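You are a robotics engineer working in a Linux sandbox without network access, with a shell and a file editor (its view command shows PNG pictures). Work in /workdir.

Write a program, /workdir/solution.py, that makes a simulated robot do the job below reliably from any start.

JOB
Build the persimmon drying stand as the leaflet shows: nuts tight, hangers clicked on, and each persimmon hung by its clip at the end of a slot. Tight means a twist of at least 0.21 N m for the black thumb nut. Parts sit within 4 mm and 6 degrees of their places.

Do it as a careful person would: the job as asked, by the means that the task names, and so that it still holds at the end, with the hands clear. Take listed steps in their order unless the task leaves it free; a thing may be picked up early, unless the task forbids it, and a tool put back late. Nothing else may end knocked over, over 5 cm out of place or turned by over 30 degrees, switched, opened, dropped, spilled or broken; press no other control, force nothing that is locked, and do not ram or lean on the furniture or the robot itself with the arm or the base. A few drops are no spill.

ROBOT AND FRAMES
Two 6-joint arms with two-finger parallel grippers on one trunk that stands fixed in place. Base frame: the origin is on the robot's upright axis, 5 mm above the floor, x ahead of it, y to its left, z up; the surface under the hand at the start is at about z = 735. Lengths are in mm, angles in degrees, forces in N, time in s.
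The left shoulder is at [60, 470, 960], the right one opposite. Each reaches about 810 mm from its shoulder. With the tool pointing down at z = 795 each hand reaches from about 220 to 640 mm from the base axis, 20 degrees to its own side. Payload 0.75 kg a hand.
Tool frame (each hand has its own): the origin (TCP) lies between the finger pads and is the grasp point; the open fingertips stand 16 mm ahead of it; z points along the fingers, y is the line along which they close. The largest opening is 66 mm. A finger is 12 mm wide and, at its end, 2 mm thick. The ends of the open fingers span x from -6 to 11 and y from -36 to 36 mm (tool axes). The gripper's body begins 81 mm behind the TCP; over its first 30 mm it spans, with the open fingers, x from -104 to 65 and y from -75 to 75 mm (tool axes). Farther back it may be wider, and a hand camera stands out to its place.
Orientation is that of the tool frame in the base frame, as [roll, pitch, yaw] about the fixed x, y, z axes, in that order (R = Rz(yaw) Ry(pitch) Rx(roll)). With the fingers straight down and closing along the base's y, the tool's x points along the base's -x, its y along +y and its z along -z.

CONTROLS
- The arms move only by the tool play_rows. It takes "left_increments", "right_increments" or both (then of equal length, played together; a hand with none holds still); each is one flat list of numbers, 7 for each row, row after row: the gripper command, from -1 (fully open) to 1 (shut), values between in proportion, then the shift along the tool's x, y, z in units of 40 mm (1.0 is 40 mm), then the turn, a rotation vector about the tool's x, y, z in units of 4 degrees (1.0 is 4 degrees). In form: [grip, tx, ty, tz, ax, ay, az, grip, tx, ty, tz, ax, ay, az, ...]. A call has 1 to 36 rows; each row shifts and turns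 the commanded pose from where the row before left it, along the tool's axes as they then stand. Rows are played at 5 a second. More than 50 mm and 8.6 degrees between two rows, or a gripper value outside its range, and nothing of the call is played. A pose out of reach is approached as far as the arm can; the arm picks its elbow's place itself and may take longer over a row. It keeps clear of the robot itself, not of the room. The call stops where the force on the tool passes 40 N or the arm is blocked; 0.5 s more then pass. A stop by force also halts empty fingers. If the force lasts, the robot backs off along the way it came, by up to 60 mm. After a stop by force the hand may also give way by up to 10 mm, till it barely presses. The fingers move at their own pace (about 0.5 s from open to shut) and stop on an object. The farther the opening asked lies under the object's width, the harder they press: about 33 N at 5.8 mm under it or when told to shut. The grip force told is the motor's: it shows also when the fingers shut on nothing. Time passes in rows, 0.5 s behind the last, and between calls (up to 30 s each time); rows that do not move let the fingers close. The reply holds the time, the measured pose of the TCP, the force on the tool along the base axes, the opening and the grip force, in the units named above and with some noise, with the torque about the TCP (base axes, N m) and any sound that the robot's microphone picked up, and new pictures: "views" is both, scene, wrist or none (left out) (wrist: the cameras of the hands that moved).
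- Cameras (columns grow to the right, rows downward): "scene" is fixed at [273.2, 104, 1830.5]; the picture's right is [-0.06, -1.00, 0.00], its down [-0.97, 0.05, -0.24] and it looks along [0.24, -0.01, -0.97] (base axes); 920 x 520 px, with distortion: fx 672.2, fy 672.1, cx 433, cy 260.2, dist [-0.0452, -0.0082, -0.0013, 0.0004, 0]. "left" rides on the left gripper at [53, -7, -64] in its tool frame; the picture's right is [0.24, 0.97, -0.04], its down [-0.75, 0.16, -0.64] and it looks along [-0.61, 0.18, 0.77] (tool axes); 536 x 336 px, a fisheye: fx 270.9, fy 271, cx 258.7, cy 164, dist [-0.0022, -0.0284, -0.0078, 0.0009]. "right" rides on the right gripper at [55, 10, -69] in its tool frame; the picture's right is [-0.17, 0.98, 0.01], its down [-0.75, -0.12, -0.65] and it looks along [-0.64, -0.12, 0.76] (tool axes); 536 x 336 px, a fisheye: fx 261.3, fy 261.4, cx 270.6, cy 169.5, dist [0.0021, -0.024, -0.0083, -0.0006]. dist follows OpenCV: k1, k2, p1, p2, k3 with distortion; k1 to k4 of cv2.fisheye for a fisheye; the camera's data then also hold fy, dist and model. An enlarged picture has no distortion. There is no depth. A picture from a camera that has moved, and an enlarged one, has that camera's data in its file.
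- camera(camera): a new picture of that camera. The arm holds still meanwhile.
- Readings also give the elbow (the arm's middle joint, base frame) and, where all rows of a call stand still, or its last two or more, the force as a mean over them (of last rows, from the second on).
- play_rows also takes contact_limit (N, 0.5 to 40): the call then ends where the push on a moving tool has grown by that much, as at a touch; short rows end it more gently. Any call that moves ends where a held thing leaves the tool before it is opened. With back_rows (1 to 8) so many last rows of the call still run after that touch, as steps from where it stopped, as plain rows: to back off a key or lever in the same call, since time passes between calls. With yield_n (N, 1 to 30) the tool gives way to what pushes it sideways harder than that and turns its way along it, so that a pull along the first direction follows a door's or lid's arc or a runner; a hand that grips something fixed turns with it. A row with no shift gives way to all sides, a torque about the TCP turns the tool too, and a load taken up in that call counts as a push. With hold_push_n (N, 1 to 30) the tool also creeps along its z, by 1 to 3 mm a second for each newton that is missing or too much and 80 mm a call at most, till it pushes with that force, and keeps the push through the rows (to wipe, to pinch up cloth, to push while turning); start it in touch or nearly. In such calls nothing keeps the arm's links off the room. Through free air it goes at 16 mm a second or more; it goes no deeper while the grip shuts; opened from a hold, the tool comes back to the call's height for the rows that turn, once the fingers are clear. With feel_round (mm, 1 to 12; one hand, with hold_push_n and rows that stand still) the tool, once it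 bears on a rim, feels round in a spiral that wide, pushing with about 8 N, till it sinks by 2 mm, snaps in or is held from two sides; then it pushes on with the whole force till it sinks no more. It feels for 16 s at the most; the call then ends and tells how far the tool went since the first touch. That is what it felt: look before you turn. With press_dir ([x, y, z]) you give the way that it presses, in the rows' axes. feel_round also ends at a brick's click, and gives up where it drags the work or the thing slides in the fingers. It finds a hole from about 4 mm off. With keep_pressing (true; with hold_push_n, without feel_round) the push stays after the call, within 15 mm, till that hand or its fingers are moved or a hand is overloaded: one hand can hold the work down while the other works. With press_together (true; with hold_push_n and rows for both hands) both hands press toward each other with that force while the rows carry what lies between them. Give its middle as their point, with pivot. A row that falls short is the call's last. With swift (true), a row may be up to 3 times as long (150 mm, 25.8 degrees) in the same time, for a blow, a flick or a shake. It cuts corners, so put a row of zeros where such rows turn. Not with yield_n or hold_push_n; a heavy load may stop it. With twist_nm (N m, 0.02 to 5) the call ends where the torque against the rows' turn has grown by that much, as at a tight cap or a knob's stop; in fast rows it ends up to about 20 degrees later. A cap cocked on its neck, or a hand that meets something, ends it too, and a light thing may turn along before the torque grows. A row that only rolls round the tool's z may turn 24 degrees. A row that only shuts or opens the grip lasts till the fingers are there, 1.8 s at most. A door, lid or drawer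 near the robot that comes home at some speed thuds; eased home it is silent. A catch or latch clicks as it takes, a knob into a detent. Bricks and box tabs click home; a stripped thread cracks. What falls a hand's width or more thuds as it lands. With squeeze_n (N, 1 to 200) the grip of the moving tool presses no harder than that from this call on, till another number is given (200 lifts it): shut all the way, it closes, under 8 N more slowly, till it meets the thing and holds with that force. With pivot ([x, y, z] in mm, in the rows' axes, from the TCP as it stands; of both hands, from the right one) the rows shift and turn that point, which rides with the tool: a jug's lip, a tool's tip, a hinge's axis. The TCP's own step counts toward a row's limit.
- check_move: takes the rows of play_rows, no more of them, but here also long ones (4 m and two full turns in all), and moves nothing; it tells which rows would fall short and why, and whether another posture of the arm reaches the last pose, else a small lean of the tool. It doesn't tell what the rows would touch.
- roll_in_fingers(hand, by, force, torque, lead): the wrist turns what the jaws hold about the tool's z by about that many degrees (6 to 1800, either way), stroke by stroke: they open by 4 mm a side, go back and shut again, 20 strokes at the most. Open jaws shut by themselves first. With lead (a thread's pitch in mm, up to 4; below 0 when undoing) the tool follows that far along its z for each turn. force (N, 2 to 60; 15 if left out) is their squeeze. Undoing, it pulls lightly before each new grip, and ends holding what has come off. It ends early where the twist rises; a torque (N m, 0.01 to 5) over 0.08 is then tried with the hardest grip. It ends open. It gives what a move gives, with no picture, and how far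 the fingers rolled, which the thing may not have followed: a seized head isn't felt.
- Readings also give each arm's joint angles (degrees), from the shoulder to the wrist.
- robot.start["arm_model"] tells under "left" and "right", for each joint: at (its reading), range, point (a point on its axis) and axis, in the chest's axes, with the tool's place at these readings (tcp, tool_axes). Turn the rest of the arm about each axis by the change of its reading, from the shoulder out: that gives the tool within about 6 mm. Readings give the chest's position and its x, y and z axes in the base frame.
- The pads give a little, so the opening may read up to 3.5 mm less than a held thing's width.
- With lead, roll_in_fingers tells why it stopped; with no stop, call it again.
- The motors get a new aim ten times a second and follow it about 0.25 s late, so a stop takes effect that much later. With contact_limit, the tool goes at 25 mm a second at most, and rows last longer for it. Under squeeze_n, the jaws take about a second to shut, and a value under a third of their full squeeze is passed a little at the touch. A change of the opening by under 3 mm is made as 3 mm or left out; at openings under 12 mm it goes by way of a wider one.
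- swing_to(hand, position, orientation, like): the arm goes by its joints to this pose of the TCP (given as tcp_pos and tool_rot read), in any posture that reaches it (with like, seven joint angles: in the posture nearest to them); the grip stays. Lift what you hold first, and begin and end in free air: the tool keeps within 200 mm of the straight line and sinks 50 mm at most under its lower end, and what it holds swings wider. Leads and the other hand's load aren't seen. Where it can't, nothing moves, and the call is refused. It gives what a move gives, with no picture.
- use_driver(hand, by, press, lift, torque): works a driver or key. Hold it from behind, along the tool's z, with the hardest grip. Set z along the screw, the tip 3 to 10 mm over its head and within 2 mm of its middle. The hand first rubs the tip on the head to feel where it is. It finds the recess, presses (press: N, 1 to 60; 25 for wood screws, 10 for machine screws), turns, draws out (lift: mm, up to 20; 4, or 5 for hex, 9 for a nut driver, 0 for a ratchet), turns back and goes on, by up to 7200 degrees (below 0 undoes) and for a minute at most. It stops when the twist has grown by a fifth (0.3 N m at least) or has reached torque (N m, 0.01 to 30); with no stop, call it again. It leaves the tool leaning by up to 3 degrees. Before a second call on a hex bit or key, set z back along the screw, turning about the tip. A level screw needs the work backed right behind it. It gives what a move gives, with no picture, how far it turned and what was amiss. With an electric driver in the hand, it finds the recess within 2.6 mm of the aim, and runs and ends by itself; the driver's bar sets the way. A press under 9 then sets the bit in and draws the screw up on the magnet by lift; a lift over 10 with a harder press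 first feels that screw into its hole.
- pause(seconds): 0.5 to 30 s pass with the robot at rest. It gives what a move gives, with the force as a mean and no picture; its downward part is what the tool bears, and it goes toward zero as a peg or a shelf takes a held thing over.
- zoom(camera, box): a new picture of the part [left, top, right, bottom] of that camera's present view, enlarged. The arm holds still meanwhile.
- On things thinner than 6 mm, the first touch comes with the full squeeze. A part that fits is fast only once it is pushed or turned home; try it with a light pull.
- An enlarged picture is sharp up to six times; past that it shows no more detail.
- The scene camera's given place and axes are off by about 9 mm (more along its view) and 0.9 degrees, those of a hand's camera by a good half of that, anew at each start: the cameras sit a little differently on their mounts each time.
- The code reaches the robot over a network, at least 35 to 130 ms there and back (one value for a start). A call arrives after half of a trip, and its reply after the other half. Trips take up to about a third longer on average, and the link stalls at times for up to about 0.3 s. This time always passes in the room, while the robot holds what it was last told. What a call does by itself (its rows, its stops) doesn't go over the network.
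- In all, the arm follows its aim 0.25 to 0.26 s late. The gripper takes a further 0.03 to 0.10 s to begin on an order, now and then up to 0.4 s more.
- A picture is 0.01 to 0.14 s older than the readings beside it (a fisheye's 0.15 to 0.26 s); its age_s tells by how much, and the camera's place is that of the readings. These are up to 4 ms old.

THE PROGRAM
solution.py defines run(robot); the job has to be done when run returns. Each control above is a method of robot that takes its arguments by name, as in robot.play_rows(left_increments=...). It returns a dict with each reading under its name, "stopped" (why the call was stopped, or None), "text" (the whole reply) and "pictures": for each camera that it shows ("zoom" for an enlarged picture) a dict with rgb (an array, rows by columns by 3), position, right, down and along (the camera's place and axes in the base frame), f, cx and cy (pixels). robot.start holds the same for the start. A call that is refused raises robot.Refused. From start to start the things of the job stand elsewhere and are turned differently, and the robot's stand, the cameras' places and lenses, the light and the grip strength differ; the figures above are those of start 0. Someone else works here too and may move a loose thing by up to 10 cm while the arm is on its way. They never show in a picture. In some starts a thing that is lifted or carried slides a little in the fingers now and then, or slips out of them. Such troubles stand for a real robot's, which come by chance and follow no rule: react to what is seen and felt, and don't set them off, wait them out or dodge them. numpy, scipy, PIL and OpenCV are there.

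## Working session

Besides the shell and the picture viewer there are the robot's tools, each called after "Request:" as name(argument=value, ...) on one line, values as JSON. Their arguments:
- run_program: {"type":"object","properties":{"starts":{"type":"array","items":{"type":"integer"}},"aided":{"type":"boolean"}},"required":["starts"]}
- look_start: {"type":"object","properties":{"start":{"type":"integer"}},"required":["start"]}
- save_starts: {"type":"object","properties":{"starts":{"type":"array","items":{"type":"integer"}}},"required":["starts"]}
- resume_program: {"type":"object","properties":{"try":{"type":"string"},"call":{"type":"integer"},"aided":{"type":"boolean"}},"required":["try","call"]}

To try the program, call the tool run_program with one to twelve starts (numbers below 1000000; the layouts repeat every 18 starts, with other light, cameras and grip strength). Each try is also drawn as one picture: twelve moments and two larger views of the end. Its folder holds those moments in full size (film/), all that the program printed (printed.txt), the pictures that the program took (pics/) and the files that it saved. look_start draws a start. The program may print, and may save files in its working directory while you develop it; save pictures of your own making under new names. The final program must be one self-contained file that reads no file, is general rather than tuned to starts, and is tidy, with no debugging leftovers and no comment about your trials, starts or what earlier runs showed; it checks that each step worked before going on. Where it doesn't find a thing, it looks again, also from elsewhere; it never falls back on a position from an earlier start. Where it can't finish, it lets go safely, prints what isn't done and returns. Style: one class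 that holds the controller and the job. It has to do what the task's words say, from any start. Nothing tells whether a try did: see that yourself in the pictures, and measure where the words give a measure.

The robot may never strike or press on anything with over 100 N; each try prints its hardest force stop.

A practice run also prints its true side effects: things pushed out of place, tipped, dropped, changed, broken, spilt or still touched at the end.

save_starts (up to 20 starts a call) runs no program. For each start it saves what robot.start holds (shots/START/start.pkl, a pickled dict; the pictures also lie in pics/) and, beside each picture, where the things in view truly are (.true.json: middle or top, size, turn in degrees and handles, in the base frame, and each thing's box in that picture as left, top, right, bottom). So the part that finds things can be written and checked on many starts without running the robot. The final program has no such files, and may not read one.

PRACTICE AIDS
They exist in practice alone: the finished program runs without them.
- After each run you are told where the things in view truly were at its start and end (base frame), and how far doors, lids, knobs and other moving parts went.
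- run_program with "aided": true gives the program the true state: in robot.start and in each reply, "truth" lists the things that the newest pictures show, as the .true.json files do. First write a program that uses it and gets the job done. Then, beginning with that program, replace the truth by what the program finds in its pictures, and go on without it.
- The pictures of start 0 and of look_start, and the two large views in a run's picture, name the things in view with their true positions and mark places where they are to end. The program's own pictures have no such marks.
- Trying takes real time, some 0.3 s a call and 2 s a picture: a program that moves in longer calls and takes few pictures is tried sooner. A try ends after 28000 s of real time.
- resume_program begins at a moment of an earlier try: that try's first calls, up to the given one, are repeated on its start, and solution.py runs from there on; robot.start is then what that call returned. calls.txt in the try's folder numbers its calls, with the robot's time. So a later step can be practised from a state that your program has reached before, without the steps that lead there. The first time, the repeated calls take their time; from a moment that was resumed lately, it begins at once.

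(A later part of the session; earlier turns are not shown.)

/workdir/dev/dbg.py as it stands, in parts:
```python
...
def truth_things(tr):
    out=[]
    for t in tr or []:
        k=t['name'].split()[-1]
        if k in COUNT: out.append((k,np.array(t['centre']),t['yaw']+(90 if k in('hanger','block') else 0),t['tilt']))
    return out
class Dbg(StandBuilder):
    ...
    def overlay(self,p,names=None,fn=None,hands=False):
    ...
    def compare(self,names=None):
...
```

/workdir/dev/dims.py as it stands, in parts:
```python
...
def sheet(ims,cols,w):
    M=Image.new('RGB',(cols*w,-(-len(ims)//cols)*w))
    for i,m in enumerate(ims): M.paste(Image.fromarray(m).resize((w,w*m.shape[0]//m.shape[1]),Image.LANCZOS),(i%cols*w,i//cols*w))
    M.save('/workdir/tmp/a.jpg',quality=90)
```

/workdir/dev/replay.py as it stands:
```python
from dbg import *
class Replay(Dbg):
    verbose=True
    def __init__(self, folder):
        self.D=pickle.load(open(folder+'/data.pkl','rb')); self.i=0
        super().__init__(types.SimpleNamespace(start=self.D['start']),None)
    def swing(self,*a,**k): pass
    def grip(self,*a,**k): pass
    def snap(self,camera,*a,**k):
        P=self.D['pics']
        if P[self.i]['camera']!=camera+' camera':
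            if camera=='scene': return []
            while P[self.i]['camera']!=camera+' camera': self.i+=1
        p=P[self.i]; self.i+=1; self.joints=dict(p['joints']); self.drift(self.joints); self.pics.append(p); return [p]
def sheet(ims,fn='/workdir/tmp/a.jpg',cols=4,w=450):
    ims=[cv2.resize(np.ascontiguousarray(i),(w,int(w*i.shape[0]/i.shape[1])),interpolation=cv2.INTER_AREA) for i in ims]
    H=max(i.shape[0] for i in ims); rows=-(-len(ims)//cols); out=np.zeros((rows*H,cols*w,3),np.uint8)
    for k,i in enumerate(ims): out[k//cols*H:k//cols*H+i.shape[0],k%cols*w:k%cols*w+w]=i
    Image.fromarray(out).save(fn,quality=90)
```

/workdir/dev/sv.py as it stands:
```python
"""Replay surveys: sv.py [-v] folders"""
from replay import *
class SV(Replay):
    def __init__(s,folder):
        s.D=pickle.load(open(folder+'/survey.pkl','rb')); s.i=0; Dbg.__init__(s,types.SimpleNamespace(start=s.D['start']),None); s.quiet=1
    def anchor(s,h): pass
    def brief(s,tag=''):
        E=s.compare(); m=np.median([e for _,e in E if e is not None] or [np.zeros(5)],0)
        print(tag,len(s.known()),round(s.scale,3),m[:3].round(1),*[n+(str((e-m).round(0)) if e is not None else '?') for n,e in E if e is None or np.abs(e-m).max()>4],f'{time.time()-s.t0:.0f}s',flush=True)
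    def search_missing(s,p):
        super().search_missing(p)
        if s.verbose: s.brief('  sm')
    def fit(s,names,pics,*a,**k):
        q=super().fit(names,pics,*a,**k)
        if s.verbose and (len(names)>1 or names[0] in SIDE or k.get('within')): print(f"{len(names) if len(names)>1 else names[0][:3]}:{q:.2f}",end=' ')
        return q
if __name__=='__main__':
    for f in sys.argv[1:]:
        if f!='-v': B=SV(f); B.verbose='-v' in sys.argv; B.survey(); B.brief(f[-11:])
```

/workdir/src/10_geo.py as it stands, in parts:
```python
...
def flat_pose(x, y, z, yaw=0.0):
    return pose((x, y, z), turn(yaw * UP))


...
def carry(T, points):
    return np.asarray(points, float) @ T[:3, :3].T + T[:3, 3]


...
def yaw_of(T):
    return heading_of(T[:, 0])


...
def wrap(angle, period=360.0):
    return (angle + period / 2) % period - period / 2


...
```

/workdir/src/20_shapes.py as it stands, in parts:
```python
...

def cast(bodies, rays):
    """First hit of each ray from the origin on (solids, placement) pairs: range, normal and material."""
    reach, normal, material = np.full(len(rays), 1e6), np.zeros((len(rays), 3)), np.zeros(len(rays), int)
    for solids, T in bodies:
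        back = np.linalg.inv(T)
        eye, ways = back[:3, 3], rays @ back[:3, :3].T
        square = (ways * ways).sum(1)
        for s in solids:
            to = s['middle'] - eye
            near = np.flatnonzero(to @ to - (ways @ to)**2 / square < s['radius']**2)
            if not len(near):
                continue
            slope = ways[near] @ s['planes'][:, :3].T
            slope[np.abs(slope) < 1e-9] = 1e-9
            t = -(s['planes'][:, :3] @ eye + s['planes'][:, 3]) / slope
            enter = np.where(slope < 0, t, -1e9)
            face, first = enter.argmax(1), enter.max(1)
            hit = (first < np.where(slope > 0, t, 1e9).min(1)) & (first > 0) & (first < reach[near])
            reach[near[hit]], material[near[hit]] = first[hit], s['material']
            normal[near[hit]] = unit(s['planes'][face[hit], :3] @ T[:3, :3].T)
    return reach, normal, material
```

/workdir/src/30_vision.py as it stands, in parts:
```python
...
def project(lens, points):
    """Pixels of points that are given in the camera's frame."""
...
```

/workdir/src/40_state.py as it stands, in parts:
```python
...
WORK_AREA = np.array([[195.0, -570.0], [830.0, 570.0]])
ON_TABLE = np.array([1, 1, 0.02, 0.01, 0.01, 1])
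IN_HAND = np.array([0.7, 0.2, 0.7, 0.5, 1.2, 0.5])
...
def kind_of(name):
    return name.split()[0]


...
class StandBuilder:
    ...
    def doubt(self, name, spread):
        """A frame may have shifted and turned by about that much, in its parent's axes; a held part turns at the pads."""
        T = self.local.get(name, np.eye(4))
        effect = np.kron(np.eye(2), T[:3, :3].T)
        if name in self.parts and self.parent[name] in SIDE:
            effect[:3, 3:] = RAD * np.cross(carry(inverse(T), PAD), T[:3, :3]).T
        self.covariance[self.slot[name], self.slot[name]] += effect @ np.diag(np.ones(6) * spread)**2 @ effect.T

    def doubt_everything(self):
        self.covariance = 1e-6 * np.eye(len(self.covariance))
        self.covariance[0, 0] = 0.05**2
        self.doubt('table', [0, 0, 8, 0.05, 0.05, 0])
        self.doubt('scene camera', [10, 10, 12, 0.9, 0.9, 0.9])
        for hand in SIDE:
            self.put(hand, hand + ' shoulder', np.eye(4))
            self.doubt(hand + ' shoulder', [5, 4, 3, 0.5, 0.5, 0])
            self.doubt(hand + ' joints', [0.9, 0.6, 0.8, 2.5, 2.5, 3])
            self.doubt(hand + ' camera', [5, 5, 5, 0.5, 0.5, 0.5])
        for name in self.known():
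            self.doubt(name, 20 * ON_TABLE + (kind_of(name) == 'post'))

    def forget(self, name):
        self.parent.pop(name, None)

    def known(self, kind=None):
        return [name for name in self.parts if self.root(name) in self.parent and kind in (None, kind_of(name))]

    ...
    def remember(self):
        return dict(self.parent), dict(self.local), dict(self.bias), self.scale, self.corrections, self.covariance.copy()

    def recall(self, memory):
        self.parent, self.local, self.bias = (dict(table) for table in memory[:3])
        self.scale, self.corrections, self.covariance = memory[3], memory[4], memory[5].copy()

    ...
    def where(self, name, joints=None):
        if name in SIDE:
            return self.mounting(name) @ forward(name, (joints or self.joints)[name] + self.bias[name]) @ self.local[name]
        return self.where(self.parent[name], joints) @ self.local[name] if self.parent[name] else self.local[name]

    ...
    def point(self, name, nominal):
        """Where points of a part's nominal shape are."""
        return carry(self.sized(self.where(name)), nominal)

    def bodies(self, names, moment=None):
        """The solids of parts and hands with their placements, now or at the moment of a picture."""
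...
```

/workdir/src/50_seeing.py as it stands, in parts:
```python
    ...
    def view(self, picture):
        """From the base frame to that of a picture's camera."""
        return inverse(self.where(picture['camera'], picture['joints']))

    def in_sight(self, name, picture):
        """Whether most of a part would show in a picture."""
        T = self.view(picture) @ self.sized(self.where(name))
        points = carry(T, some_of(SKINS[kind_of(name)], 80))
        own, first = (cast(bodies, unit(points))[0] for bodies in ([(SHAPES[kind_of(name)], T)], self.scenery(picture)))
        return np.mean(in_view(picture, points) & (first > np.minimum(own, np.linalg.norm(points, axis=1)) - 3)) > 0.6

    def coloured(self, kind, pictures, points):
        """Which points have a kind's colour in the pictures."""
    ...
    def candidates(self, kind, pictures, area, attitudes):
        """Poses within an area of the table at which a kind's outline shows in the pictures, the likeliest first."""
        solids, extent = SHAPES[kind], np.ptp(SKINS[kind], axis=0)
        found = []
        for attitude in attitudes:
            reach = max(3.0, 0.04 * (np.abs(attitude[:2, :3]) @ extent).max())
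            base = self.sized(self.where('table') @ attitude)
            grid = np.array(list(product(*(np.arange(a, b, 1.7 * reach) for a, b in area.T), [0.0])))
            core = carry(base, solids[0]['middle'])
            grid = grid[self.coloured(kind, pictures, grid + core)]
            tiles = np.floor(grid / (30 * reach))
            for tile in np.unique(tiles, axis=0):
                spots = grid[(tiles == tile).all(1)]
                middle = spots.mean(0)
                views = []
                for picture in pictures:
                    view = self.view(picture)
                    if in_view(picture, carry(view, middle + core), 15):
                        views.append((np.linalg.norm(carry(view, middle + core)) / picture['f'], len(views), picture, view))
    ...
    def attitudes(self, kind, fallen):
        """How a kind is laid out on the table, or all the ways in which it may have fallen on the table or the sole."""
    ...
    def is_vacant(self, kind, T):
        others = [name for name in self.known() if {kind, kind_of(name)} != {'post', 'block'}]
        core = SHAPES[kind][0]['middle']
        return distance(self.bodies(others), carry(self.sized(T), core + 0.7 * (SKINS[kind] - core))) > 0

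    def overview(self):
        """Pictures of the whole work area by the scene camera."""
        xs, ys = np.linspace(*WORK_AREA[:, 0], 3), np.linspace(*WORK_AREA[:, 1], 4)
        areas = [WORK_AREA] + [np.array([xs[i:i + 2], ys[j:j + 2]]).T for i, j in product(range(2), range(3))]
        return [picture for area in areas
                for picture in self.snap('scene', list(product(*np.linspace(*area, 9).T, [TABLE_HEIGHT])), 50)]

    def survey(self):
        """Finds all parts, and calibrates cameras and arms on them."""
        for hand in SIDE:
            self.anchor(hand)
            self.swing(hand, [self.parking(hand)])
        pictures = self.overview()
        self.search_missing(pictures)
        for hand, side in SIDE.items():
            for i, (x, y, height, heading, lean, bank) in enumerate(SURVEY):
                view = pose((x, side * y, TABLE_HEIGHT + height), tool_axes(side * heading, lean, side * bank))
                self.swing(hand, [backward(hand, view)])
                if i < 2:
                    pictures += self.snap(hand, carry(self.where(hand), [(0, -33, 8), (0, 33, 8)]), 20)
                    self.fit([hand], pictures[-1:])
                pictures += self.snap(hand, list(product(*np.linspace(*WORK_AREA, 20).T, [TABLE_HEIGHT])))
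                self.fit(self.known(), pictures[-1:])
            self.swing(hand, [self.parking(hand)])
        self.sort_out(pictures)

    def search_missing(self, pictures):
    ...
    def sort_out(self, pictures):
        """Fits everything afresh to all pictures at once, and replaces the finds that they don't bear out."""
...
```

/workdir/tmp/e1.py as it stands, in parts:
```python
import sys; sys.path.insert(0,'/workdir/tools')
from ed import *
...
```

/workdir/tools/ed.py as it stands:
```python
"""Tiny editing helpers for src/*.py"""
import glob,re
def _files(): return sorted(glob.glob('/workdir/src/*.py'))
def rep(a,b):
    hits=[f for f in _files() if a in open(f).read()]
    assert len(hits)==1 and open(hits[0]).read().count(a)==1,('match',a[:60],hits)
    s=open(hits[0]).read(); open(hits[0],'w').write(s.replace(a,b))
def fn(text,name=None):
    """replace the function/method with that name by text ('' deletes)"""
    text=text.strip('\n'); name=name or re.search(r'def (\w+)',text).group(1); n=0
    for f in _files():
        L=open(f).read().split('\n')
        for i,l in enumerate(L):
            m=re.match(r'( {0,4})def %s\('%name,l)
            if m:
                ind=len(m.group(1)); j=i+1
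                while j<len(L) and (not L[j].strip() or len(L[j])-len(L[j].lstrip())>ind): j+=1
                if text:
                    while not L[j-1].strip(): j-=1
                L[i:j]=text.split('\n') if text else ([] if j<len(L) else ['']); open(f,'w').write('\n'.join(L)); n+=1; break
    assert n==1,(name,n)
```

Request:
run_program(starts=[6,8,9,10,11,12,13,14,17,25], aided=true)

```text
start 6: the program ran to its end; ended at 105 s after 49 calls; force stops 0; side effects: none; picture: runs/033_start6/film.png
truly, at the start (base frame, mm): drying stand sole middle [543.0, 73.0, 752.0], turned -88.0 degrees; notched beam middle [385.0, -13.0, 750.0], turned -105.0 degrees; stand post middle [501.0, -206.0, 819.0], turned 103.0 degrees; stand post middle [560.0, -193.0, 819.0], turned 103.0 degrees; peeled persimmon middle [430.0, 286.0, 776.0], turned -71.0 degrees; peeled persimmon middle [533.0, 310.0, 776.0], turned -71.0 degrees; peeled persimmon middle [669.0, 319.0, 776.0], turned -104.0 degrees; peeled persimmon middle [417.0, 407.0, 776.0], turned -87.0 degrees; peeled persimmon middle [516.0, 402.0, 776.0], turned -109.0 degrees; peeled persimmon middle [692.0, 405.0, 776.0], turned -102.0 degrees; black thumb nut middle [323.0, -54.0, 748.0], turned -76.0 degrees; black thumb nut middle [468.0, -298.0, 748.0], turned -76.0 degrees; green fruit hanger middle [381.0, -237.0, 756.0], turned -21.0 degrees; green fruit hanger middle [677.0, -331.0, 756.0], turned 2.0 degrees; green fruit hanger middle [535.0, -328.0, 756.0], turned 4.0 degrees; post block middle [530.0, -200.0, 752.0], turned -77.0 degrees
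truly, at the end (base frame, mm): drying stand sole middle [543.0, 73.0, 752.0], turned -88.0 degrees; notched beam middle [385.0, -13.0, 750.0], turned -105.0 degrees; stand post middle [501.0, -206.0, 819.0], turned 103.0 degrees; stand post middle [560.0, -193.0, 819.0], turned 103.0 degrees; peeled persimmon middle [430.0, 286.0, 776.0], turned -71.0 degrees; peeled persimmon middle [533.0, 310.0, 776.0], turned -71.0 degrees; peeled persimmon middle [669.0, 319.0, 776.0], turned -104.0 degrees; peeled persimmon middle [417.0, 407.0, 776.0], turned -87.0 degrees; peeled persimmon middle [516.0, 402.0, 776.0], turned -109.0 degrees; peeled persimmon middle [692.0, 405.0, 776.0], turned -102.0 degrees; black thumb nut middle [323.0, -54.0, 748.0], turned -76.0 degrees; black thumb nut middle [468.0, -298.0, 748.0], turned -76.0 degrees; green fruit hanger middle [381.0, -237.0, 756.0], turned -21.0 degrees; green fruit hanger middle [677.0, -331.0, 756.0], turned 2.0 degrees; green fruit hanger middle [535.0, -328.0, 756.0], turned 4.0 degrees

start 8: the program ran to its end; ended at 104 s after 49 calls; force stops 0; side effects: none; picture: runs/033_start8/film.png
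truly, at the start (base frame, mm): drying stand sole middle [613.0, 58.0, 757.0], turned -77.0 degrees; notched beam middle [465.0, 51.0, 755.0], turned -86.0 degrees; stand post middle [525.0, -193.0, 829.0], turned 90.0 degrees; stand post middle [591.0, -193.0, 829.0], turned 90.0 degrees; peeled persimmon middle [367.0, 201.0, 782.0], turned -89.0 degrees; peeled persimmon middle [469.0, 284.0, 782.0], turned -97.0 degrees; peeled persimmon middle [554.0, 310.0, 782.0], turned -102.0 degrees; peeled persimmon middle [409.0, 386.0, 782.0], turned -95.0 degrees; peeled persimmon middle [510.0, 371.0, 782.0], turned -70.0 degrees; peeled persimmon middle [653.0, 403.0, 782.0], turned -83.0 degrees; black thumb nut middle [406.0, -109.0, 752.0], turned -85.0 degrees; black thumb nut middle [376.0, -206.0, 752.0], turned -74.0 degrees; green fruit hanger middle [480.0, -364.0, 760.0], turned -36.0 degrees; green fruit hanger middle [583.0, -324.0, 760.0], turned -8.0 degrees; green fruit hanger middle [704.0, -310.0, 760.0], turned 35.0 degrees; post block middle [558.0, -193.0, 757.0], turned -90.0 degrees
truly, at the end (base frame, mm): drying stand sole middle [613.0, 58.0, 757.0], turned -77.0 degrees; notched beam middle [465.0, 51.0, 755.0], turned -86.0 degrees; stand post middle [525.0, -193.0, 829.0], turned 90.0 degrees; stand post middle [591.0, -193.0, 829.0], turned 90.0 degrees; peeled persimmon middle [367.0, 201.0, 782.0], turned -89.0 degrees; peeled persimmon middle [469.0, 284.0, 782.0], turned -97.0 degrees; peeled persimmon middle [554.0, 310.0, 782.0], turned -102.0 degrees; peeled persimmon middle [409.0, 386.0, 782.0], turned -95.0 degrees; peeled persimmon middle [510.0, 371.0, 782.0], turned -70.0 degrees; peeled persimmon middle [653.0, 403.0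, 782.0], turned -83.0 degrees; black thumb nut middle [406.0, -109.0, 752.0], turned -85.0 degrees; black thumb nut middle [376.0, -206.0, 752.0], turned -74.0 degrees; green fruit hanger middle [480.0, -364.0, 760.0], turned -36.0 degrees; green fruit hanger middle [583.0, -324.0, 760.0], turned -8.0 degrees; green fruit hanger middle [704.0, -310.0, 760.0], turned 35.0 degrees

start 9: the program ran to its end; ended at 106 s after 49 calls; force stops 0; side effects: none; picture: runs/033_start9/film.png
truly, at the start (base frame, mm): drying stand sole middle [596.0, 46.0, 753.0], turned -86.0 degrees; notched beam middle [450.0, 68.0, 751.0], turned -90.0 degrees; stand post middle [560.0, -197.0, 829.0], turned 77.0 degrees; stand post middle [627.0, -213.0, 829.0], turned 72.0 degrees; peeled persimmon middle [381.0, 161.0, 780.0], turned -55.0 degrees; peeled persimmon middle [482.0, 291.0, 780.0], turned -71.0 degrees; peeled persimmon middle [586.0, 301.0, 780.0], turned -79.0 degrees; peeled persimmon middle [347.0, 257.0, 780.0], turned -110.0 degrees; peeled persimmon middle [493.0, 415.0, 780.0], turned -47.0 degrees; peeled persimmon middle [619.0, 371.0, 780.0], turned -72.0 degrees; black thumb nut middle [376.0, -201.0, 748.0], turned -91.0 degrees; black thumb nut middle [451.0, -270.0, 748.0], turned -68.0 degrees; green fruit hanger middle [515.0, -338.0, 757.0], turned -7.0 degrees; green fruit hanger middle [573.0, -347.0, 757.0], turned -2.0 degrees; green fruit hanger middle [727.0, -312.0, 757.0], turned -10.0 degrees; post block middle [594.0, -205.0, 753.0], turned -103.0 degrees
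truly, at the end (base frame, mm): drying stand sole middle [596.0, 46.0, 753.0], turned -86.0 degrees; notched beam middle [450.0, 68.0, 751.0], turned -90.0 degrees; stand post middle [560.0, -197.0, 829.0], turned 77.0 degrees; stand post middle [627.0, -213.0, 829.0], turned 72.0 degrees; peeled persimmon middle [381.0, 161.0, 780.0], turned -55.0 degrees; peeled persimmon middle [482.0, 291.0, 780.0], turned -71.0 degrees; peeled persimmon middle [586.0, 301.0, 780.0], turned -79.0 degrees; peeled persimmon middle [347.0, 257.0, 780.0], turned -110.0 degrees; peeled persimmon middle [493.0, 415.0, 780.0], turned -47.0 degrees; peeled persimmon middle [619.0, 371.0, 780.0], turned -72.0 degrees; black thumb nut middle [376.0, -201.0, 748.0], turned -91.0 degrees; black thumb nut middle [451.0, -270.0, 748.0], turned -68.0 degrees; green fruit hanger middle [515.0, -338.0, 757.0], turned -7.0 degrees; green fruit hanger middle [573.0, -347.0, 757.0], turned -2.0 degrees; green fruit hanger middle [727.0, -312.0, 757.0], turned -10.0 degrees

start 10: the program ran to its end; ended at 102 s after 49 calls; force stops 0; side effects: none; picture: runs/033_start10/film.png
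truly, at the start (base frame, mm): drying stand sole middle [566.0, 6.0, 748.0], turned -80.0 degrees; notched beam middle [409.0, 13.0, 746.0], turned -80.0 degrees; stand post middle [648.0, -217.0, 819.0], turned -88.0 degrees; stand post middle [713.0, -212.0, 819.0], turned 95.0 degrees; peeled persimmon middle [324.0, 104.0, 773.0], turned -95.0 degrees; peeled persimmon middle [417.0, 264.0, 773.0], turned -71.0 degrees; peeled persimmon middle [565.0, 269.0, 773.0], turned -70.0 degrees; peeled persimmon middle [416.0, 397.0, 773.0], turned -75.0 degrees; peeled persimmon middle [480.0, 333.0, 773.0], turned -72.0 degrees; peeled persimmon middle [573.0, 357.0, 773.0], turned -61.0 degrees; black thumb nut middle [344.0, -126.0, 743.0], turned -120.0 degrees; black thumb nut middle [431.0, -230.0, 743.0], turned -99.0 degrees; green fruit hanger middle [418.0, -352.0, 751.0], turned -13.0 degrees; green fruit hanger middle [572.0, -331.0, 751.0], turned -1.0 degrees; green fruit hanger middle [697.0, -377.0, 751.0], turned 28.0 degrees
truly, at the end (base frame, mm): drying stand sole middle [566.0, 6.0, 748.0], turned -80.0 degrees; notched beam middle [409.0, 13.0, 746.0], turned -80.0 degrees; stand post middle [648.0, -217.0, 819.0], turned -88.0 degrees; stand post middle [713.0, -212.0, 819.0], turned 95.0 degrees; peeled persimmon middle [324.0, 104.0, 773.0], turned -95.0 degrees; peeled persimmon middle [417.0, 264.0, 773.0], turned -71.0 degrees; peeled persimmon middle [565.0, 269.0, 773.0], turned -70.0 degrees; peeled persimmon middle [416.0, 397.0, 773.0], turned -75.0 degrees; peeled persimmon middle [480.0, 333.0, 773.0], turned -72.0 degrees; peeled persimmon middle [573.0, 357.0, 773.0], turned -61.0 degrees; black thumb nut middle [344.0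, -126.0, 743.0], turned -120.0 degrees; black thumb nut middle [431.0, -230.0, 743.0], turned -99.0 degrees; green fruit hanger middle [418.0, -352.0, 751.0], turned -13.0 degrees; green fruit hanger middle [572.0, -331.0, 751.0], turned -1.0 degrees; green fruit hanger middle [697.0, -377.0, 751.0], turned 28.0 degrees

start 11: the program ran to its end; ended at 104 s after 49 calls; force stops 0; side effects: none; picture: runs/033_start11/film.png
truly, at the start (base frame, mm): drying stand sole middle [586.0, -63.0, 757.0], turned -99.0 degrees; notched beam middle [432.0, -67.0, 755.0], turned -109.0 degrees; stand post middle [514.0, -300.0, 833.0], turned 75.0 degrees; stand post middle [580.0, -318.0, 833.0], turned -19.0 degrees; peeled persimmon middle [468.0, 181.0, 784.0], turned -81.0 degrees; peeled persimmon middle [546.0, 175.0, 784.0], turned -113.0 degrees; peeled persimmon middle [645.0, 155.0, 784.0], turned -115.0 degrees; peeled persimmon middle [469.0, 267.0, 784.0], turned -80.0 degrees; peeled persimmon middle [569.0, 269.0, 784.0], turned -95.0 degrees; peeled persimmon middle [693.0, 280.0, 784.0], turned -84.0 degrees; black thumb nut middle [321.0, -179.0, 751.0], turned -103.0 degrees; black thumb nut middle [370.0, -271.0, 751.0], turned -93.0 degrees; green fruit hanger middle [401.0, -475.0, 761.0], turned 9.0 degrees; green fruit hanger middle [510.0, -457.0, 761.0], turned 11.0 degrees; green fruit hanger middle [597.0, -479.0, 761.0], turned 8.0 degrees; post block middle [547.0, -309.0, 757.0], turned -105.0 degrees
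truly, at the end (base frame, mm): drying stand sole middle [586.0, -63.0, 757.0], turned -99.0 degrees; notched beam middle [432.0, -67.0, 755.0], turned -109.0 degrees; stand post middle [514.0, -300.0, 833.0], turned 75.0 degrees; stand post middle [580.0, -318.0, 833.0], turned -19.0 degrees; peeled persimmon middle [468.0, 181.0, 784.0], turned -81.0 degrees; peeled persimmon middle [546.0, 175.0, 784.0], turned -113.0 degrees; peeled persimmon middle [645.0, 155.0, 784.0], turned -115.0 degrees; peeled persimmon middle [469.0, 267.0, 784.0], turned -80.0 degrees; peeled persimmon middle [569.0, 269.0, 784.0], turned -95.0 degrees; peeled persimmon middle [693.0, 280.0, 784.0], turned -84.0 degrees; black thumb nut middle [321.0, -179.0, 751.0], turned -103.0 degrees; black thumb nut middle [370.0, -271.0, 751.0], turned -93.0 degrees; green fruit hanger middle [401.0, -475.0, 761.0], turned 9.0 degrees; green fruit hanger middle [510.0, -457.0, 761.0], turned 11.0 degrees; green fruit hanger middle [597.0, -479.0, 761.0], turned 8.0 degrees

start 12: the program ran to its end; ended at 109 s after 49 calls; force stops 0; side effects: none; picture: runs/033_start12/film.png
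truly, at the start (base frame, mm): drying stand sole middle [610.0, 43.0, 753.0], turned -88.0 degrees; notched beam middle [486.0, 31.0, 751.0], turned -92.0 degrees; stand post middle [548.0, -174.0, 820.0], turned 71.0 degrees; stand post middle [606.0, -192.0, 820.0], turned 165.0 degrees; peeled persimmon middle [353.0, 296.0, 777.0], turned -80.0 degrees; peeled persimmon middle [442.0, 317.0, 777.0], turned -109.0 degrees; peeled persimmon middle [572.0, 313.0, 777.0], turned -61.0 degrees; peeled persimmon middle [360.0, 406.0, 777.0], turned -80.0 degrees; peeled persimmon middle [647.0, 309.0, 777.0], turned -95.0 degrees; peeled persimmon middle [543.0, 399.0, 777.0], turned -88.0 degrees; black thumb nut middle [490.0, -166.0, 749.0], turned -68.0 degrees; black thumb nut middle [447.0, -188.0, 749.0], turned -60.0 degrees; green fruit hanger middle [351.0, -211.0, 757.0], turned 17.0 degrees; green fruit hanger middle [538.0, -344.0, 757.0], turned -5.0 degrees; green fruit hanger middle [606.0, -343.0, 757.0], turned 12.0 degrees; post block middle [577.0, -183.0, 753.0], turned -107.0 degrees
truly, at the end (base frame, mm): drying stand sole middle [610.0, 43.0, 753.0], turned -88.0 degrees; notched beam middle [486.0, 31.0, 751.0], turned -92.0 degrees; stand post middle [548.0, -174.0, 820.0], turned 71.0 degrees; stand post middle [606.0, -192.0, 820.0], turned 165.0 degrees; peeled persimmon middle [353.0, 296.0, 777.0], turned -80.0 degrees; peeled persimmon middle [442.0, 317.0, 777.0], turned -109.0 degrees; peeled persimmon middle [572.0, 313.0, 777.0], turned -61.0 degrees; peeled persimmon middle [360.0, 406.0, 777.0], turned -80.0 degrees; peeled persimmon middle [647.0, 309.0, 777.0], turned -95.0 degrees; peeled persimmon middle [543.0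, 399.0, 777.0], turned -88.0 degrees; black thumb nut middle [490.0, -166.0, 749.0], turned -68.0 degrees; black thumb nut middle [447.0, -188.0, 749.0], turned -60.0 degrees; green fruit hanger middle [351.0, -211.0, 757.0], turned 17.0 degrees; green fruit hanger middle [538.0, -344.0, 757.0], turned -5.0 degrees; green fruit hanger middle [606.0, -343.0, 757.0], turned 12.0 degrees

start 13: the program ran to its end; ended at 104 s after 49 calls; force stops 0; side effects: none; picture: runs/033_start13/film.png
truly, at the start (base frame, mm): drying stand sole middle [578.0, 43.0, 761.0], turned -76.0 degrees; notched beam middle [415.0, 16.0, 759.0], turned -86.0 degrees; stand post middle [539.0, -197.0, 833.0], turned 89.0 degrees; stand post middle [605.0, -197.0, 833.0], turned 89.0 degrees; peeled persimmon middle [349.0, 239.0, 787.0], turned -87.0 degrees; peeled persimmon middle [516.0, 293.0, 787.0], turned -92.0 degrees; peeled persimmon middle [662.0, 245.0, 787.0], turned -85.0 degrees; peeled persimmon middle [348.0, 315.0, 787.0], turned -124.0 degrees; peeled persimmon middle [478.0, 387.0, 787.0], turned -74.0 degrees; peeled persimmon middle [608.0, 373.0, 787.0], turned -53.0 degrees; black thumb nut middle [362.0, -185.0, 756.0], turned -119.0 degrees; black thumb nut middle [468.0, -199.0, 756.0], turned -93.0 degrees; green fruit hanger middle [348.0, -375.0, 764.0], turned -33.0 degrees; green fruit hanger middle [679.0, -362.0, 764.0], turned 17.0 degrees; green fruit hanger middle [478.0, -377.0, 764.0], turned -4.0 degrees; post block middle [572.0, -197.0, 761.0], turned -91.0 degrees
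truly, at the end (base frame, mm): drying stand sole middle [578.0, 43.0, 761.0], turned -76.0 degrees; notched beam middle [415.0, 16.0, 759.0], turned -86.0 degrees; stand post middle [539.0, -197.0, 833.0], turned 89.0 degrees; stand post middle [605.0, -197.0, 833.0], turned 89.0 degrees; peeled persimmon middle [349.0, 239.0, 787.0], turned -87.0 degrees; peeled persimmon middle [516.0, 293.0, 787.0], turned -92.0 degrees; peeled persimmon middle [662.0, 245.0, 787.0], turned -85.0 degrees; peeled persimmon middle [348.0, 315.0, 787.0], turned -124.0 degrees; peeled persimmon middle [478.0, 387.0, 787.0], turned -74.0 degrees; peeled persimmon middle [608.0, 373.0, 787.0], turned -53.0 degrees; black thumb nut middle [362.0, -185.0, 756.0], turned -119.0 degrees; black thumb nut middle [468.0, -199.0, 756.0], turned -93.0 degrees; green fruit hanger middle [348.0, -375.0, 764.0], turned -33.0 degrees; green fruit hanger middle [679.0, -362.0, 764.0], turned 17.0 degrees; green fruit hanger middle [478.0, -377.0, 764.0], turned -4.0 degrees

start 14: the program ran to its end; ended at 106 s after 49 calls; force stops 0; side effects: none; picture: runs/033_start14/film.png
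truly, at the start (base frame, mm): drying stand sole middle [529.0, 162.0, 757.0], turned -80.0 degrees; notched beam middle [401.0, 111.0, 755.0], turned -76.0 degrees; stand post middle [546.0, -66.0, 830.0], turned 101.0 degrees; stand post middle [611.0, -53.0, 830.0], turned 101.0 degrees; peeled persimmon middle [336.0, 349.0, 783.0], turned -76.0 degrees; peeled persimmon middle [421.0, 370.0, 783.0], turned -81.0 degrees; peeled persimmon middle [559.0, 394.0, 783.0], turned -83.0 degrees; peeled persimmon middle [250.0, 386.0, 783.0], turned -77.0 degrees; peeled persimmon middle [391.0, 460.0, 783.0], turned -85.0 degrees; peeled persimmon middle [637.0, 482.0, 783.0], turned -84.0 degrees; black thumb nut middle [455.0, -112.0, 752.0], turned -28.0 degrees; black thumb nut middle [352.0, -115.0, 752.0], turned -59.0 degrees; green fruit hanger middle [452.0, -284.0, 760.0], turned -26.0 degrees; green fruit hanger middle [572.0, -229.0, 760.0], turned 20.0 degrees; green fruit hanger middle [643.0, -248.0, 760.0], turned 28.0 degrees; post block middle [579.0, -60.0, 757.0], turned -79.0 degrees
truly, at the end (base frame, mm): drying stand sole middle [529.0, 162.0, 757.0], turned -80.0 degrees; notched beam middle [401.0, 111.0, 755.0], turned -76.0 degrees; stand post middle [546.0, -66.0, 830.0], turned 101.0 degrees; stand post middle [611.0, -53.0, 830.0], turned 101.0 degrees; peeled persimmon middle [336.0, 349.0, 783.0], turned -76.0 degrees; peeled persimmon middle [421.0, 370.0, 783.0], turned -81.0 degrees; peeled persimmon middle [559.0, 394.0, 783.0], turned -83.0 degrees; peeled persimmon middle [250.0, 386.0, 783.0], turned -77.0 degrees; peeled persimmon middle [391.0, 460.0, 783.0], turned -85.0 degrees; peeled persimmon middle [637.0,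 482.0, 783.0], turned -84.0 degrees; black thumb nut middle [455.0, -112.0, 752.0], turned -28.0 degrees; black thumb nut middle [352.0, -115.0, 752.0], turned -59.0 degrees; green fruit hanger middle [452.0, -284.0, 760.0], turned -26.0 degrees; green fruit hanger middle [572.0, -229.0, 760.0], turned 20.0 degrees; green fruit hanger middle [643.0, -248.0, 760.0], turned 28.0 degrees

start 17: the program ran to its end; ended at 107 s after 49 calls; force stops 0; side effects: none; picture: runs/033_start17/film.png
truly, at the start (base frame, mm): drying stand sole middle [596.0, 95.0, 746.0], turned -83.0 degrees; notched beam middle [456.0, 32.0, 744.0], turned -84.0 degrees; stand post middle [578.0, -150.0, 821.0], turned 91.0 degrees; stand post middle [645.0, -155.0, 821.0], turned -3.0 degrees; peeled persimmon middle [343.0, 255.0, 773.0], turned -107.0 degrees; peeled persimmon middle [479.0, 320.0, 773.0], turned -92.0 degrees; peeled persimmon middle [617.0, 329.0, 773.0], turned -122.0 degrees; peeled persimmon middle [386.0, 367.0, 773.0], turned -110.0 degrees; peeled persimmon middle [494.0, 452.0, 773.0], turned -90.0 degrees; peeled persimmon middle [595.0, 420.0, 773.0], turned -101.0 degrees; black thumb nut middle [338.0, -48.0, 741.0], turned -75.0 degrees; black thumb nut middle [398.0, -97.0, 741.0], turned -62.0 degrees; green fruit hanger middle [477.0, -343.0, 750.0], turned 2.0 degrees; green fruit hanger middle [562.0, -294.0, 750.0], turned -15.0 degrees; green fruit hanger middle [689.0, -282.0, 750.0], turned -7.0 degrees; post block middle [612.0, -152.0, 746.0], turned -93.0 degrees
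truly, at the end (base frame, mm): drying stand sole middle [596.0, 95.0, 746.0], turned -83.0 degrees; notched beam middle [456.0, 32.0, 744.0], turned -84.0 degrees; stand post middle [578.0, -150.0, 821.0], turned 91.0 degrees; stand post middle [645.0, -155.0, 821.0], turned -3.0 degrees; peeled persimmon middle [343.0, 255.0, 773.0], turned -107.0 degrees; peeled persimmon middle [479.0, 320.0, 773.0], turned -92.0 degrees; peeled persimmon middle [617.0, 329.0, 773.0], turned -122.0 degrees; peeled persimmon middle [386.0, 367.0, 773.0], turned -110.0 degrees; peeled persimmon middle [494.0, 452.0, 773.0], turned -90.0 degrees; peeled persimmon middle [595.0, 420.0, 773.0], turned -101.0 degrees; black thumb nut middle [338.0, -48.0, 741.0], turned -75.0 degrees; black thumb nut middle [398.0, -97.0, 741.0], turned -62.0 degrees; green fruit hanger middle [477.0, -343.0, 750.0], turned 2.0 degrees; green fruit hanger middle [562.0, -294.0, 750.0], turned -15.0 degrees; green fruit hanger middle [689.0, -282.0, 750.0], turned -7.0 degrees

start 25: the program ran to its end; ended at 107 s after 49 calls; force stops 0; side effects: none; picture: runs/033_start25/film.png
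truly, at the start (base frame, mm): drying stand sole middle [573.0, -14.0, 747.0], turned -95.0 degrees; notched beam middle [425.0, 7.0, 745.0], turned -99.0 degrees; stand post middle [509.0, -242.0, 820.0], turned 77.0 degrees; stand post middle [575.0, -256.0, 820.0], turned -99.0 degrees; peeled persimmon middle [345.0, 175.0, 773.0], turned -118.0 degrees; peeled persimmon middle [504.0, 230.0, 773.0], turned -112.0 degrees; peeled persimmon middle [639.0, 201.0, 773.0], turned -126.0 degrees; peeled persimmon middle [379.0, 349.0, 773.0], turned -55.0 degrees; peeled persimmon middle [509.0, 325.0, 773.0], turned -79.0 degrees; peeled persimmon middle [602.0, 345.0, 773.0], turned -108.0 degrees; black thumb nut middle [370.0, -193.0, 741.0], turned -60.0 degrees; black thumb nut middle [377.0, -296.0, 741.0], turned -118.0 degrees; green fruit hanger middle [451.0, -395.0, 750.0], turned -20.0 degrees; green fruit hanger middle [544.0, -384.0, 750.0], turned 6.0 degrees; green fruit hanger middle [685.0, -411.0, 750.0], turned 11.0 degrees; post block middle [542.0, -249.0, 747.0], turned -103.0 degrees
truly, at the end (base frame, mm): drying stand sole middle [573.0, -14.0, 747.0], turned -95.0 degrees; notched beam middle [425.0, 7.0, 745.0], turned -99.0 degrees; stand post middle [509.0, -242.0, 820.0], turned 77.0 degrees; stand post middle [575.0, -256.0, 820.0], turned -99.0 degrees; peeled persimmon middle [345.0, 175.0, 773.0], turned -118.0 degrees; peeled persimmon middle [504.0, 230.0, 773.0], turned -112.0 degrees; peeled persimmon middle [639.0, 201.0, 773.0], turned -126.0 degrees; peeled persimmon middle [379.0, 349.0, 773.0], turned -55.0 degrees; peeled persimmon middle [509.0, 325.0, 773.0], turned -79.0 degrees; peeled persimmon middle [602.0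, 345.0, 773.0], turned -108.0 degrees; black thumb nut middle [370.0, -193.0, 741.0], turned -60.0 degrees; black thumb nut middle [377.0, -296.0, 741.0], turned -118.0 degrees; green fruit hanger middle [451.0, -395.0, 750.0], turned -20.0 degrees; green fruit hanger middle [544.0, -384.0, 750.0], turned 6.0 degrees; green fruit hanger middle [685.0, -411.0, 750.0], turned 11.0 degrees
```

```bash
cd /workdir && grep -h SURVEY runs/033_*/log.txt | cut -c1-200; cat > tmp/e2.py <<'E'
import sys; sys.path.insert(0,'/workdir/tools')
from ed import *
fn('''
    def doubt_everything(self):
        """Keeps all estimates, but trusts them no more than at the outset; the parts may be off all together."""
        self.covariance = 1e-6 * np.eye(len(self.covariance))
        self.covariance[0, 0] = 0.05**2
        self.doubt('table', [0, 0, 8, 0.05, 0.05, 0])
        self.doubt('scene camera', SCENE_DOUBT)
        for hand in SIDE:
            self.put(hand, hand + ' shoulder', np.eye(4))
            self.doubt(hand + ' shoulder', [5, 4, 3, 0.5, 0.5, 0])
            self.doubt(hand + ' joints', [0.9, 0.6, 0.8, 2.5, 2.5, 3])
            self.doubt(hand + ' camera', [5, 5, 5, 0.5, 0.5, 0.5])
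        together = np.zeros((len(self.covariance), 2))
        for name in self.known():
            self.doubt(name, 9 * ON_TABLE + (kind_of(name) == 'post'))
            together[self.slot[name]][:3] = 30 * self.local[name][:2, :3].T
        self.covariance += together @ together.T
''')
rep("ON_TABLE = ","SCENE_DOUBT = [10, 10, 12, 0.9, 0.9, 0.9]\nON_TABLE = ")
rep('''        pictures = self.overview()
        self.search_missing(pictures)
''','''        overview, pictures = self.overview(), []
        self.put('scene camera', None, self.local['scene camera'], [1, 1, 1, 0.1, 0.1, 0.1])
        self.put('table', None, self.local['table'])
        self.search_missing(overview)
        self.doubt_everything()
''')
rep("        self.sort_out(pictures)\n","        self.fit(self.known(), overview[:1], least=0.3)\n        self.sort_out(overview + pictures)\n")
rep('''            grid = grid[self.coloured(kind, pictures, grid + core)]
''','''            grid = grid[self.coloured(kind, pictures, grid + core) & ~covered(self.bodies(self.known()), grid + core, 3)]
''')
rep('''def cast(bodies, rays):''','''def covered(bodies, points, margin):
    """Which points are inside (solids, placement) pairs or within a margin of them."""
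    out = np.zeros(len(points), bool)
    for solids, T in bodies:
        for s in solids:
            out |= (carry(np.linalg.inv(T), points) @ s['planes'][:, :3].T + s['planes'][:, 3]).max(1) < margin
    return out


def cast(bodies, rays):''')
E
python3 tmp/e2.py; cd dev; cat > allsv.sh <<'E'
cd /workdir/dev; F=(../runs/03[23]_start*); (python3 sv.py ${F[@]:0:8} > /tmp/k1 2>&1 & python3 sv.py ${F[@]:8} > /tmp/k2 2>&1; wait); cat /tmp/k1 /tmp/k2 | cut -c1-260
E
bash allsv.sh
```

```text
[ 181   102] SURVEY 15 1.01 [-7.9 -7.2 -1.2 -0.5 0.2] beam MISSING persimmon 1[4.1 1.6 0.4 0.5 0.1] persimmon 2[4.5 -0.7 0.3 0.5 0.0] persimmon 3[5.4 -1.5 0.2 0.5 0.0] persimmon 5[4.9 0.5 0.4 0.5 0.1]
[ 164   104] SURVEY 16 1.08 [-4.4 5.9 -0.7 0.1 0.1] persimmon 1[-4.2 1.7 -0.1 -0.1 0.0] persimmon 4[-4.0 0.9 -0.1 -0.1 0.1] persimmon 5[-4.0 -0.8 0.0 -0.1 0.1] hanger 3[4.1 -0.2 -1.1 0.5 -0.0]
[ 193   109] SURVEY 15 0.95 [-1.0 -1.2 -0.3 0.0 0.2] post 2 MISSING
[ 206   104] SURVEY 15 1.03 [-4.5 4.8 -1.9 0.0 0.1] post 2 MISSING
[ 199   106] SURVEY 14 1.03 [-3.9 6.0 -2.1 0.1 0.1] post 2 MISSING hanger 2[3.7 1.5 -0.0 1.1 -0.0] hanger 3 MISSING
[ 208   107] SURVEY 16 1.05 [0.2 -7.6 -0.8 -0.1 0.1]
[ 186   107] SURVEY 16 1.05 [2.8 -2.4 -0.6 0.1 0.1] nut 2[0.1 -0.0 0.4 5.7 -0.1]
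[ 158   105] SURVEY 16 0.94 [6.3 7.9 -1.0 0.3 0.1]
[ 167   104] SURVEY 16 1.02 [3.6 -0.7 -0.8 0.0 0.1]
[ 200   106] SURVEY 15 1.07 [2.0 -4.4 -1.2 0.0 0.1] post 2 MISSING
/032_start1 15 1.031 [-2.1 -2.2 -1. ] post 2? 35s
/032_start2 16 0.977 [-2.1  5.  -2. ] post 1[ 1.  0. -8.  1.  0.] 37s
/032_start3 16 0.962 [ 1.7 -2.3  0.7] 30s
/032_start4 14 0.951 [-0.4 -1.1  0. ] beam? post 2? 37s
/032_start5 16 1.067 [-7.1  3.2 -1.4] nut 1[ 0. -1. -0.  5. -0.] 33s
/032_start7 15 1.045 [ 3.6 -1.1 -1.9] nut 2? 47s
033_start10 15 1.013 [-7.  -6.1 -1.1] beam? persimmon 2[4. 0. 0. 0. 0.] persimmon 3[ 5. -2.  0.  0. -0.] persimmon 6[5. 0. 0. 0. 0.] 35s
033_start11 16 1.08 [ 3.6  6.1 -0.6] persimmon 2[-5.  2. -0. -0. -0.] persimmon 3[-4.  1. -0. -0.  0.] persimmon 5[-4. -1.  0. -0.  0.] hanger 3[ 4. -0. -1.  0. -0.] 36s
033_start12 15 0.949 [-0.3 -1.7 -0.3] post 2? 35s
033_start13 15 1.028 [-0.3  5.6 -1.7] post 2? 39s
033_start14 15 1.034 [ 1.2  0.3 -2. ] hanger 3? 36s
033_start17 15 1.05 [ 2.2 -1.6 -0.4] post 2? 36s
033_start25 16 1.048 [ 3.6 -0.4 -0.7] 32s
/033_start6 16 0.94 [ 4.6  3.5 -1.3] 35s
/033_start8 16 1.025 [-0.7 -1.1 -0.7] 33s
/033_start9 15 1.073 [ 4.  -4.2 -1.2] post 2? 38s
```

```bash
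cd /workdir/dev; cat > t27.py <<'E'
from sv import *
for f in sys.argv[1:]:
    B=SV(f); B.verbose=False; B.recall(B.D['memory']); P=B.D['pics']; E=B.compare(); m=np.median([e for _,e in E if e is not None],0)
    for n,e in E:
        if e is None:
            k=kind_of(n); T=[t for t in truth_things(B.truth) if t[0]==k and all(np.linalg.norm((t[1]+m[:3]-B.where(o)[:3,3])[:2])>20 for o in B.known(k))][0]
            L=flat_pose(*(T[1]+m[:3])[:2],26*B.scale*(k=='post'),T[2]); C=B.candidates(k,P,WORK_AREA,B.attitudes(k,False))
            mem=B.remember(); B.put(n,'table',L,4*ON_TABLE); q=B.fit([n],P,least=.1); L=B.local[n]; B.recall(mem)
            print(f[-7:],n,f'q={q:.2f}','vacant',B.is_vacant(k,B.where('table')@L),len(C),[(round(gap(c,L)[0]),round(wrap(yaw_of(c)-yaw_of(L),PERIOD[k]))) for c in C[:12]])
E
python3 t27.py ../runs/032_start{1,2,3} ../runs/033_start{9,10,12,13,14}
```

```text
_start1 post 2 q=0.84 vacant True 16 [(268, -4), (243, 14), (278, 32), (189, -31), (379, 5), (293, 5), (229, 41), (211, -22), (394, 32), (203, 41), (372, -22), (304, 5)]
_start2 beam q=0.67 vacant True 8 [(62, 3), (41, 3), (417, -24), (83, 3), (391, -6), (284, -15), (389, -51), (12, -6)]
_start3 post 2 q=0.82 vacant True 19 [(351, 33), (296, -12), (448, 6), (342, -3), (517, -12), (507, -12), (311, 15), (318, -12), (453, -12), (329, 24), (522, 6), (370, -12)]
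_start9 post 2 q=0.82 vacant True 18 [(313, 31), (300, 22), (339, 31), (256, 22), (280, 22), (354, 31), (326, 40), (298, 40), (323, 22), (286, -14), (233, 22), (485, 31)]
start10 beam q=0.59 vacant True 6 [(385, 0), (420, -36), (387, 0), (370, 0), (415, -45), (375, 0)]
start12 post 2 q=0.80 vacant True 17 [(285, 43), (295, -2), (229, 7), (254, 16), (301, 16), (217, -11), (241, 43), (458, 25), (304, -2), (198, -29), (265, 16), (209, -29)]
start13 post 2 q=0.84 vacant True 16 [(338, -9), (105, 36), (268, 9), (514, 36), (351, 27), (329, -45), (347, 36), (511, -45), (373, 27), (358, 27), (296, 27), (495, -45)]
start14 post 2 q=0.76 vacant True 23 [(365, 7), (253, 34), (267, -29), (383, 34), (300, -38), (285, -29), (238, 25), (346, -29), (287, 43), (266, -38), (415, 7), (404, -29)]
start14 hanger 3 q=0.49 vacant True 9 [(4, -2), (18, -2), (18, -2), (48, -2), (62, -2), (58, 7), (36, 7), (40, -2), (13, -11)]
```

```bash
cd /workdir/dev; cat > t28.py <<'E'
from sv import *
ims=[]
for f,n in (('033_start10','beam'),('032_start2','beam'),('033_start14','hanger 3')):
    B=SV('../runs/'+f); B.verbose=False; B.recall(B.D['memory']); P=B.D['pics']; E=B.compare(); m=np.median([e for _,e in E if e is not None],0)
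    k=kind_of(n); T=[t for t in truth_things(B.truth) if t[0]==k and all(np.linalg.norm((t[1]+m[:3]-B.where(o)[:3,3])[:2])>20 for o in B.known(k))][0]
    B.put(n,'table',flat_pose(*(T[1]+m[:3])[:2],0,T[2]),4*ON_TABLE); B.fit([n],P,least=.1); mem=B.remember(); qs=[]
    for p in P: qs.append(B.fit([n],[p],least=.01,within=2)); B.recall(mem)
    print(np.array(qs)); o=[i for i in np.argsort(qs) if qs[i]>0 and B.in_sight(n,P[i])]
    for i in (o[0],o[len(o)//3],o[2*len(o)//3],o[-1]):
        im=B.overlay(P[i],[n]); im=im if P[i]['camera'][0]=='s' else im[::-1,::-1]; px=project(P[i],carry(B.view(P[i]),B.point(n,SKINS[k]))); c=px.mean(0); r=min(np.ptp(px,axis=0).max()*.65,200)
        ims.append(np.array(Image.fromarray(im).crop((c[0]-r,c[1]-r*.8,c[0]+r,c[1]+r*.8)).resize((400,320),Image.LANCZOS)))
sheet(ims,cols=4,w=400)
E
python3 t28.py
```

```text
[0.26 0.52 0.51 0.52 0.28 0.   0.   0.85 0.53 0.   0.35 0.69 0.84 0.43 0.31 0.48 0.26 0.91 0.81 0.   0.8  0.74 0.82 0.74 0.   0.68 0.5 ]
[0.64 0.74 0.67 0.68 0.6  0.66 0.68 0.7  0.53 0.   0.48 0.76 0.78 0.6  0.26 0.74 0.32 0.   0.78 0.   0.64 0.78 0.83 0.63 0.   0.64 0.47]
[0.52 0.54 0.7  0.   0.54 0.   0.   0.   0.   0.   0.   0.   0.55 0.   0.   0.43 0.   0.   0.42 0.54 0.48 0.43 0.   0.47 0.35 0.4  0.37]
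```

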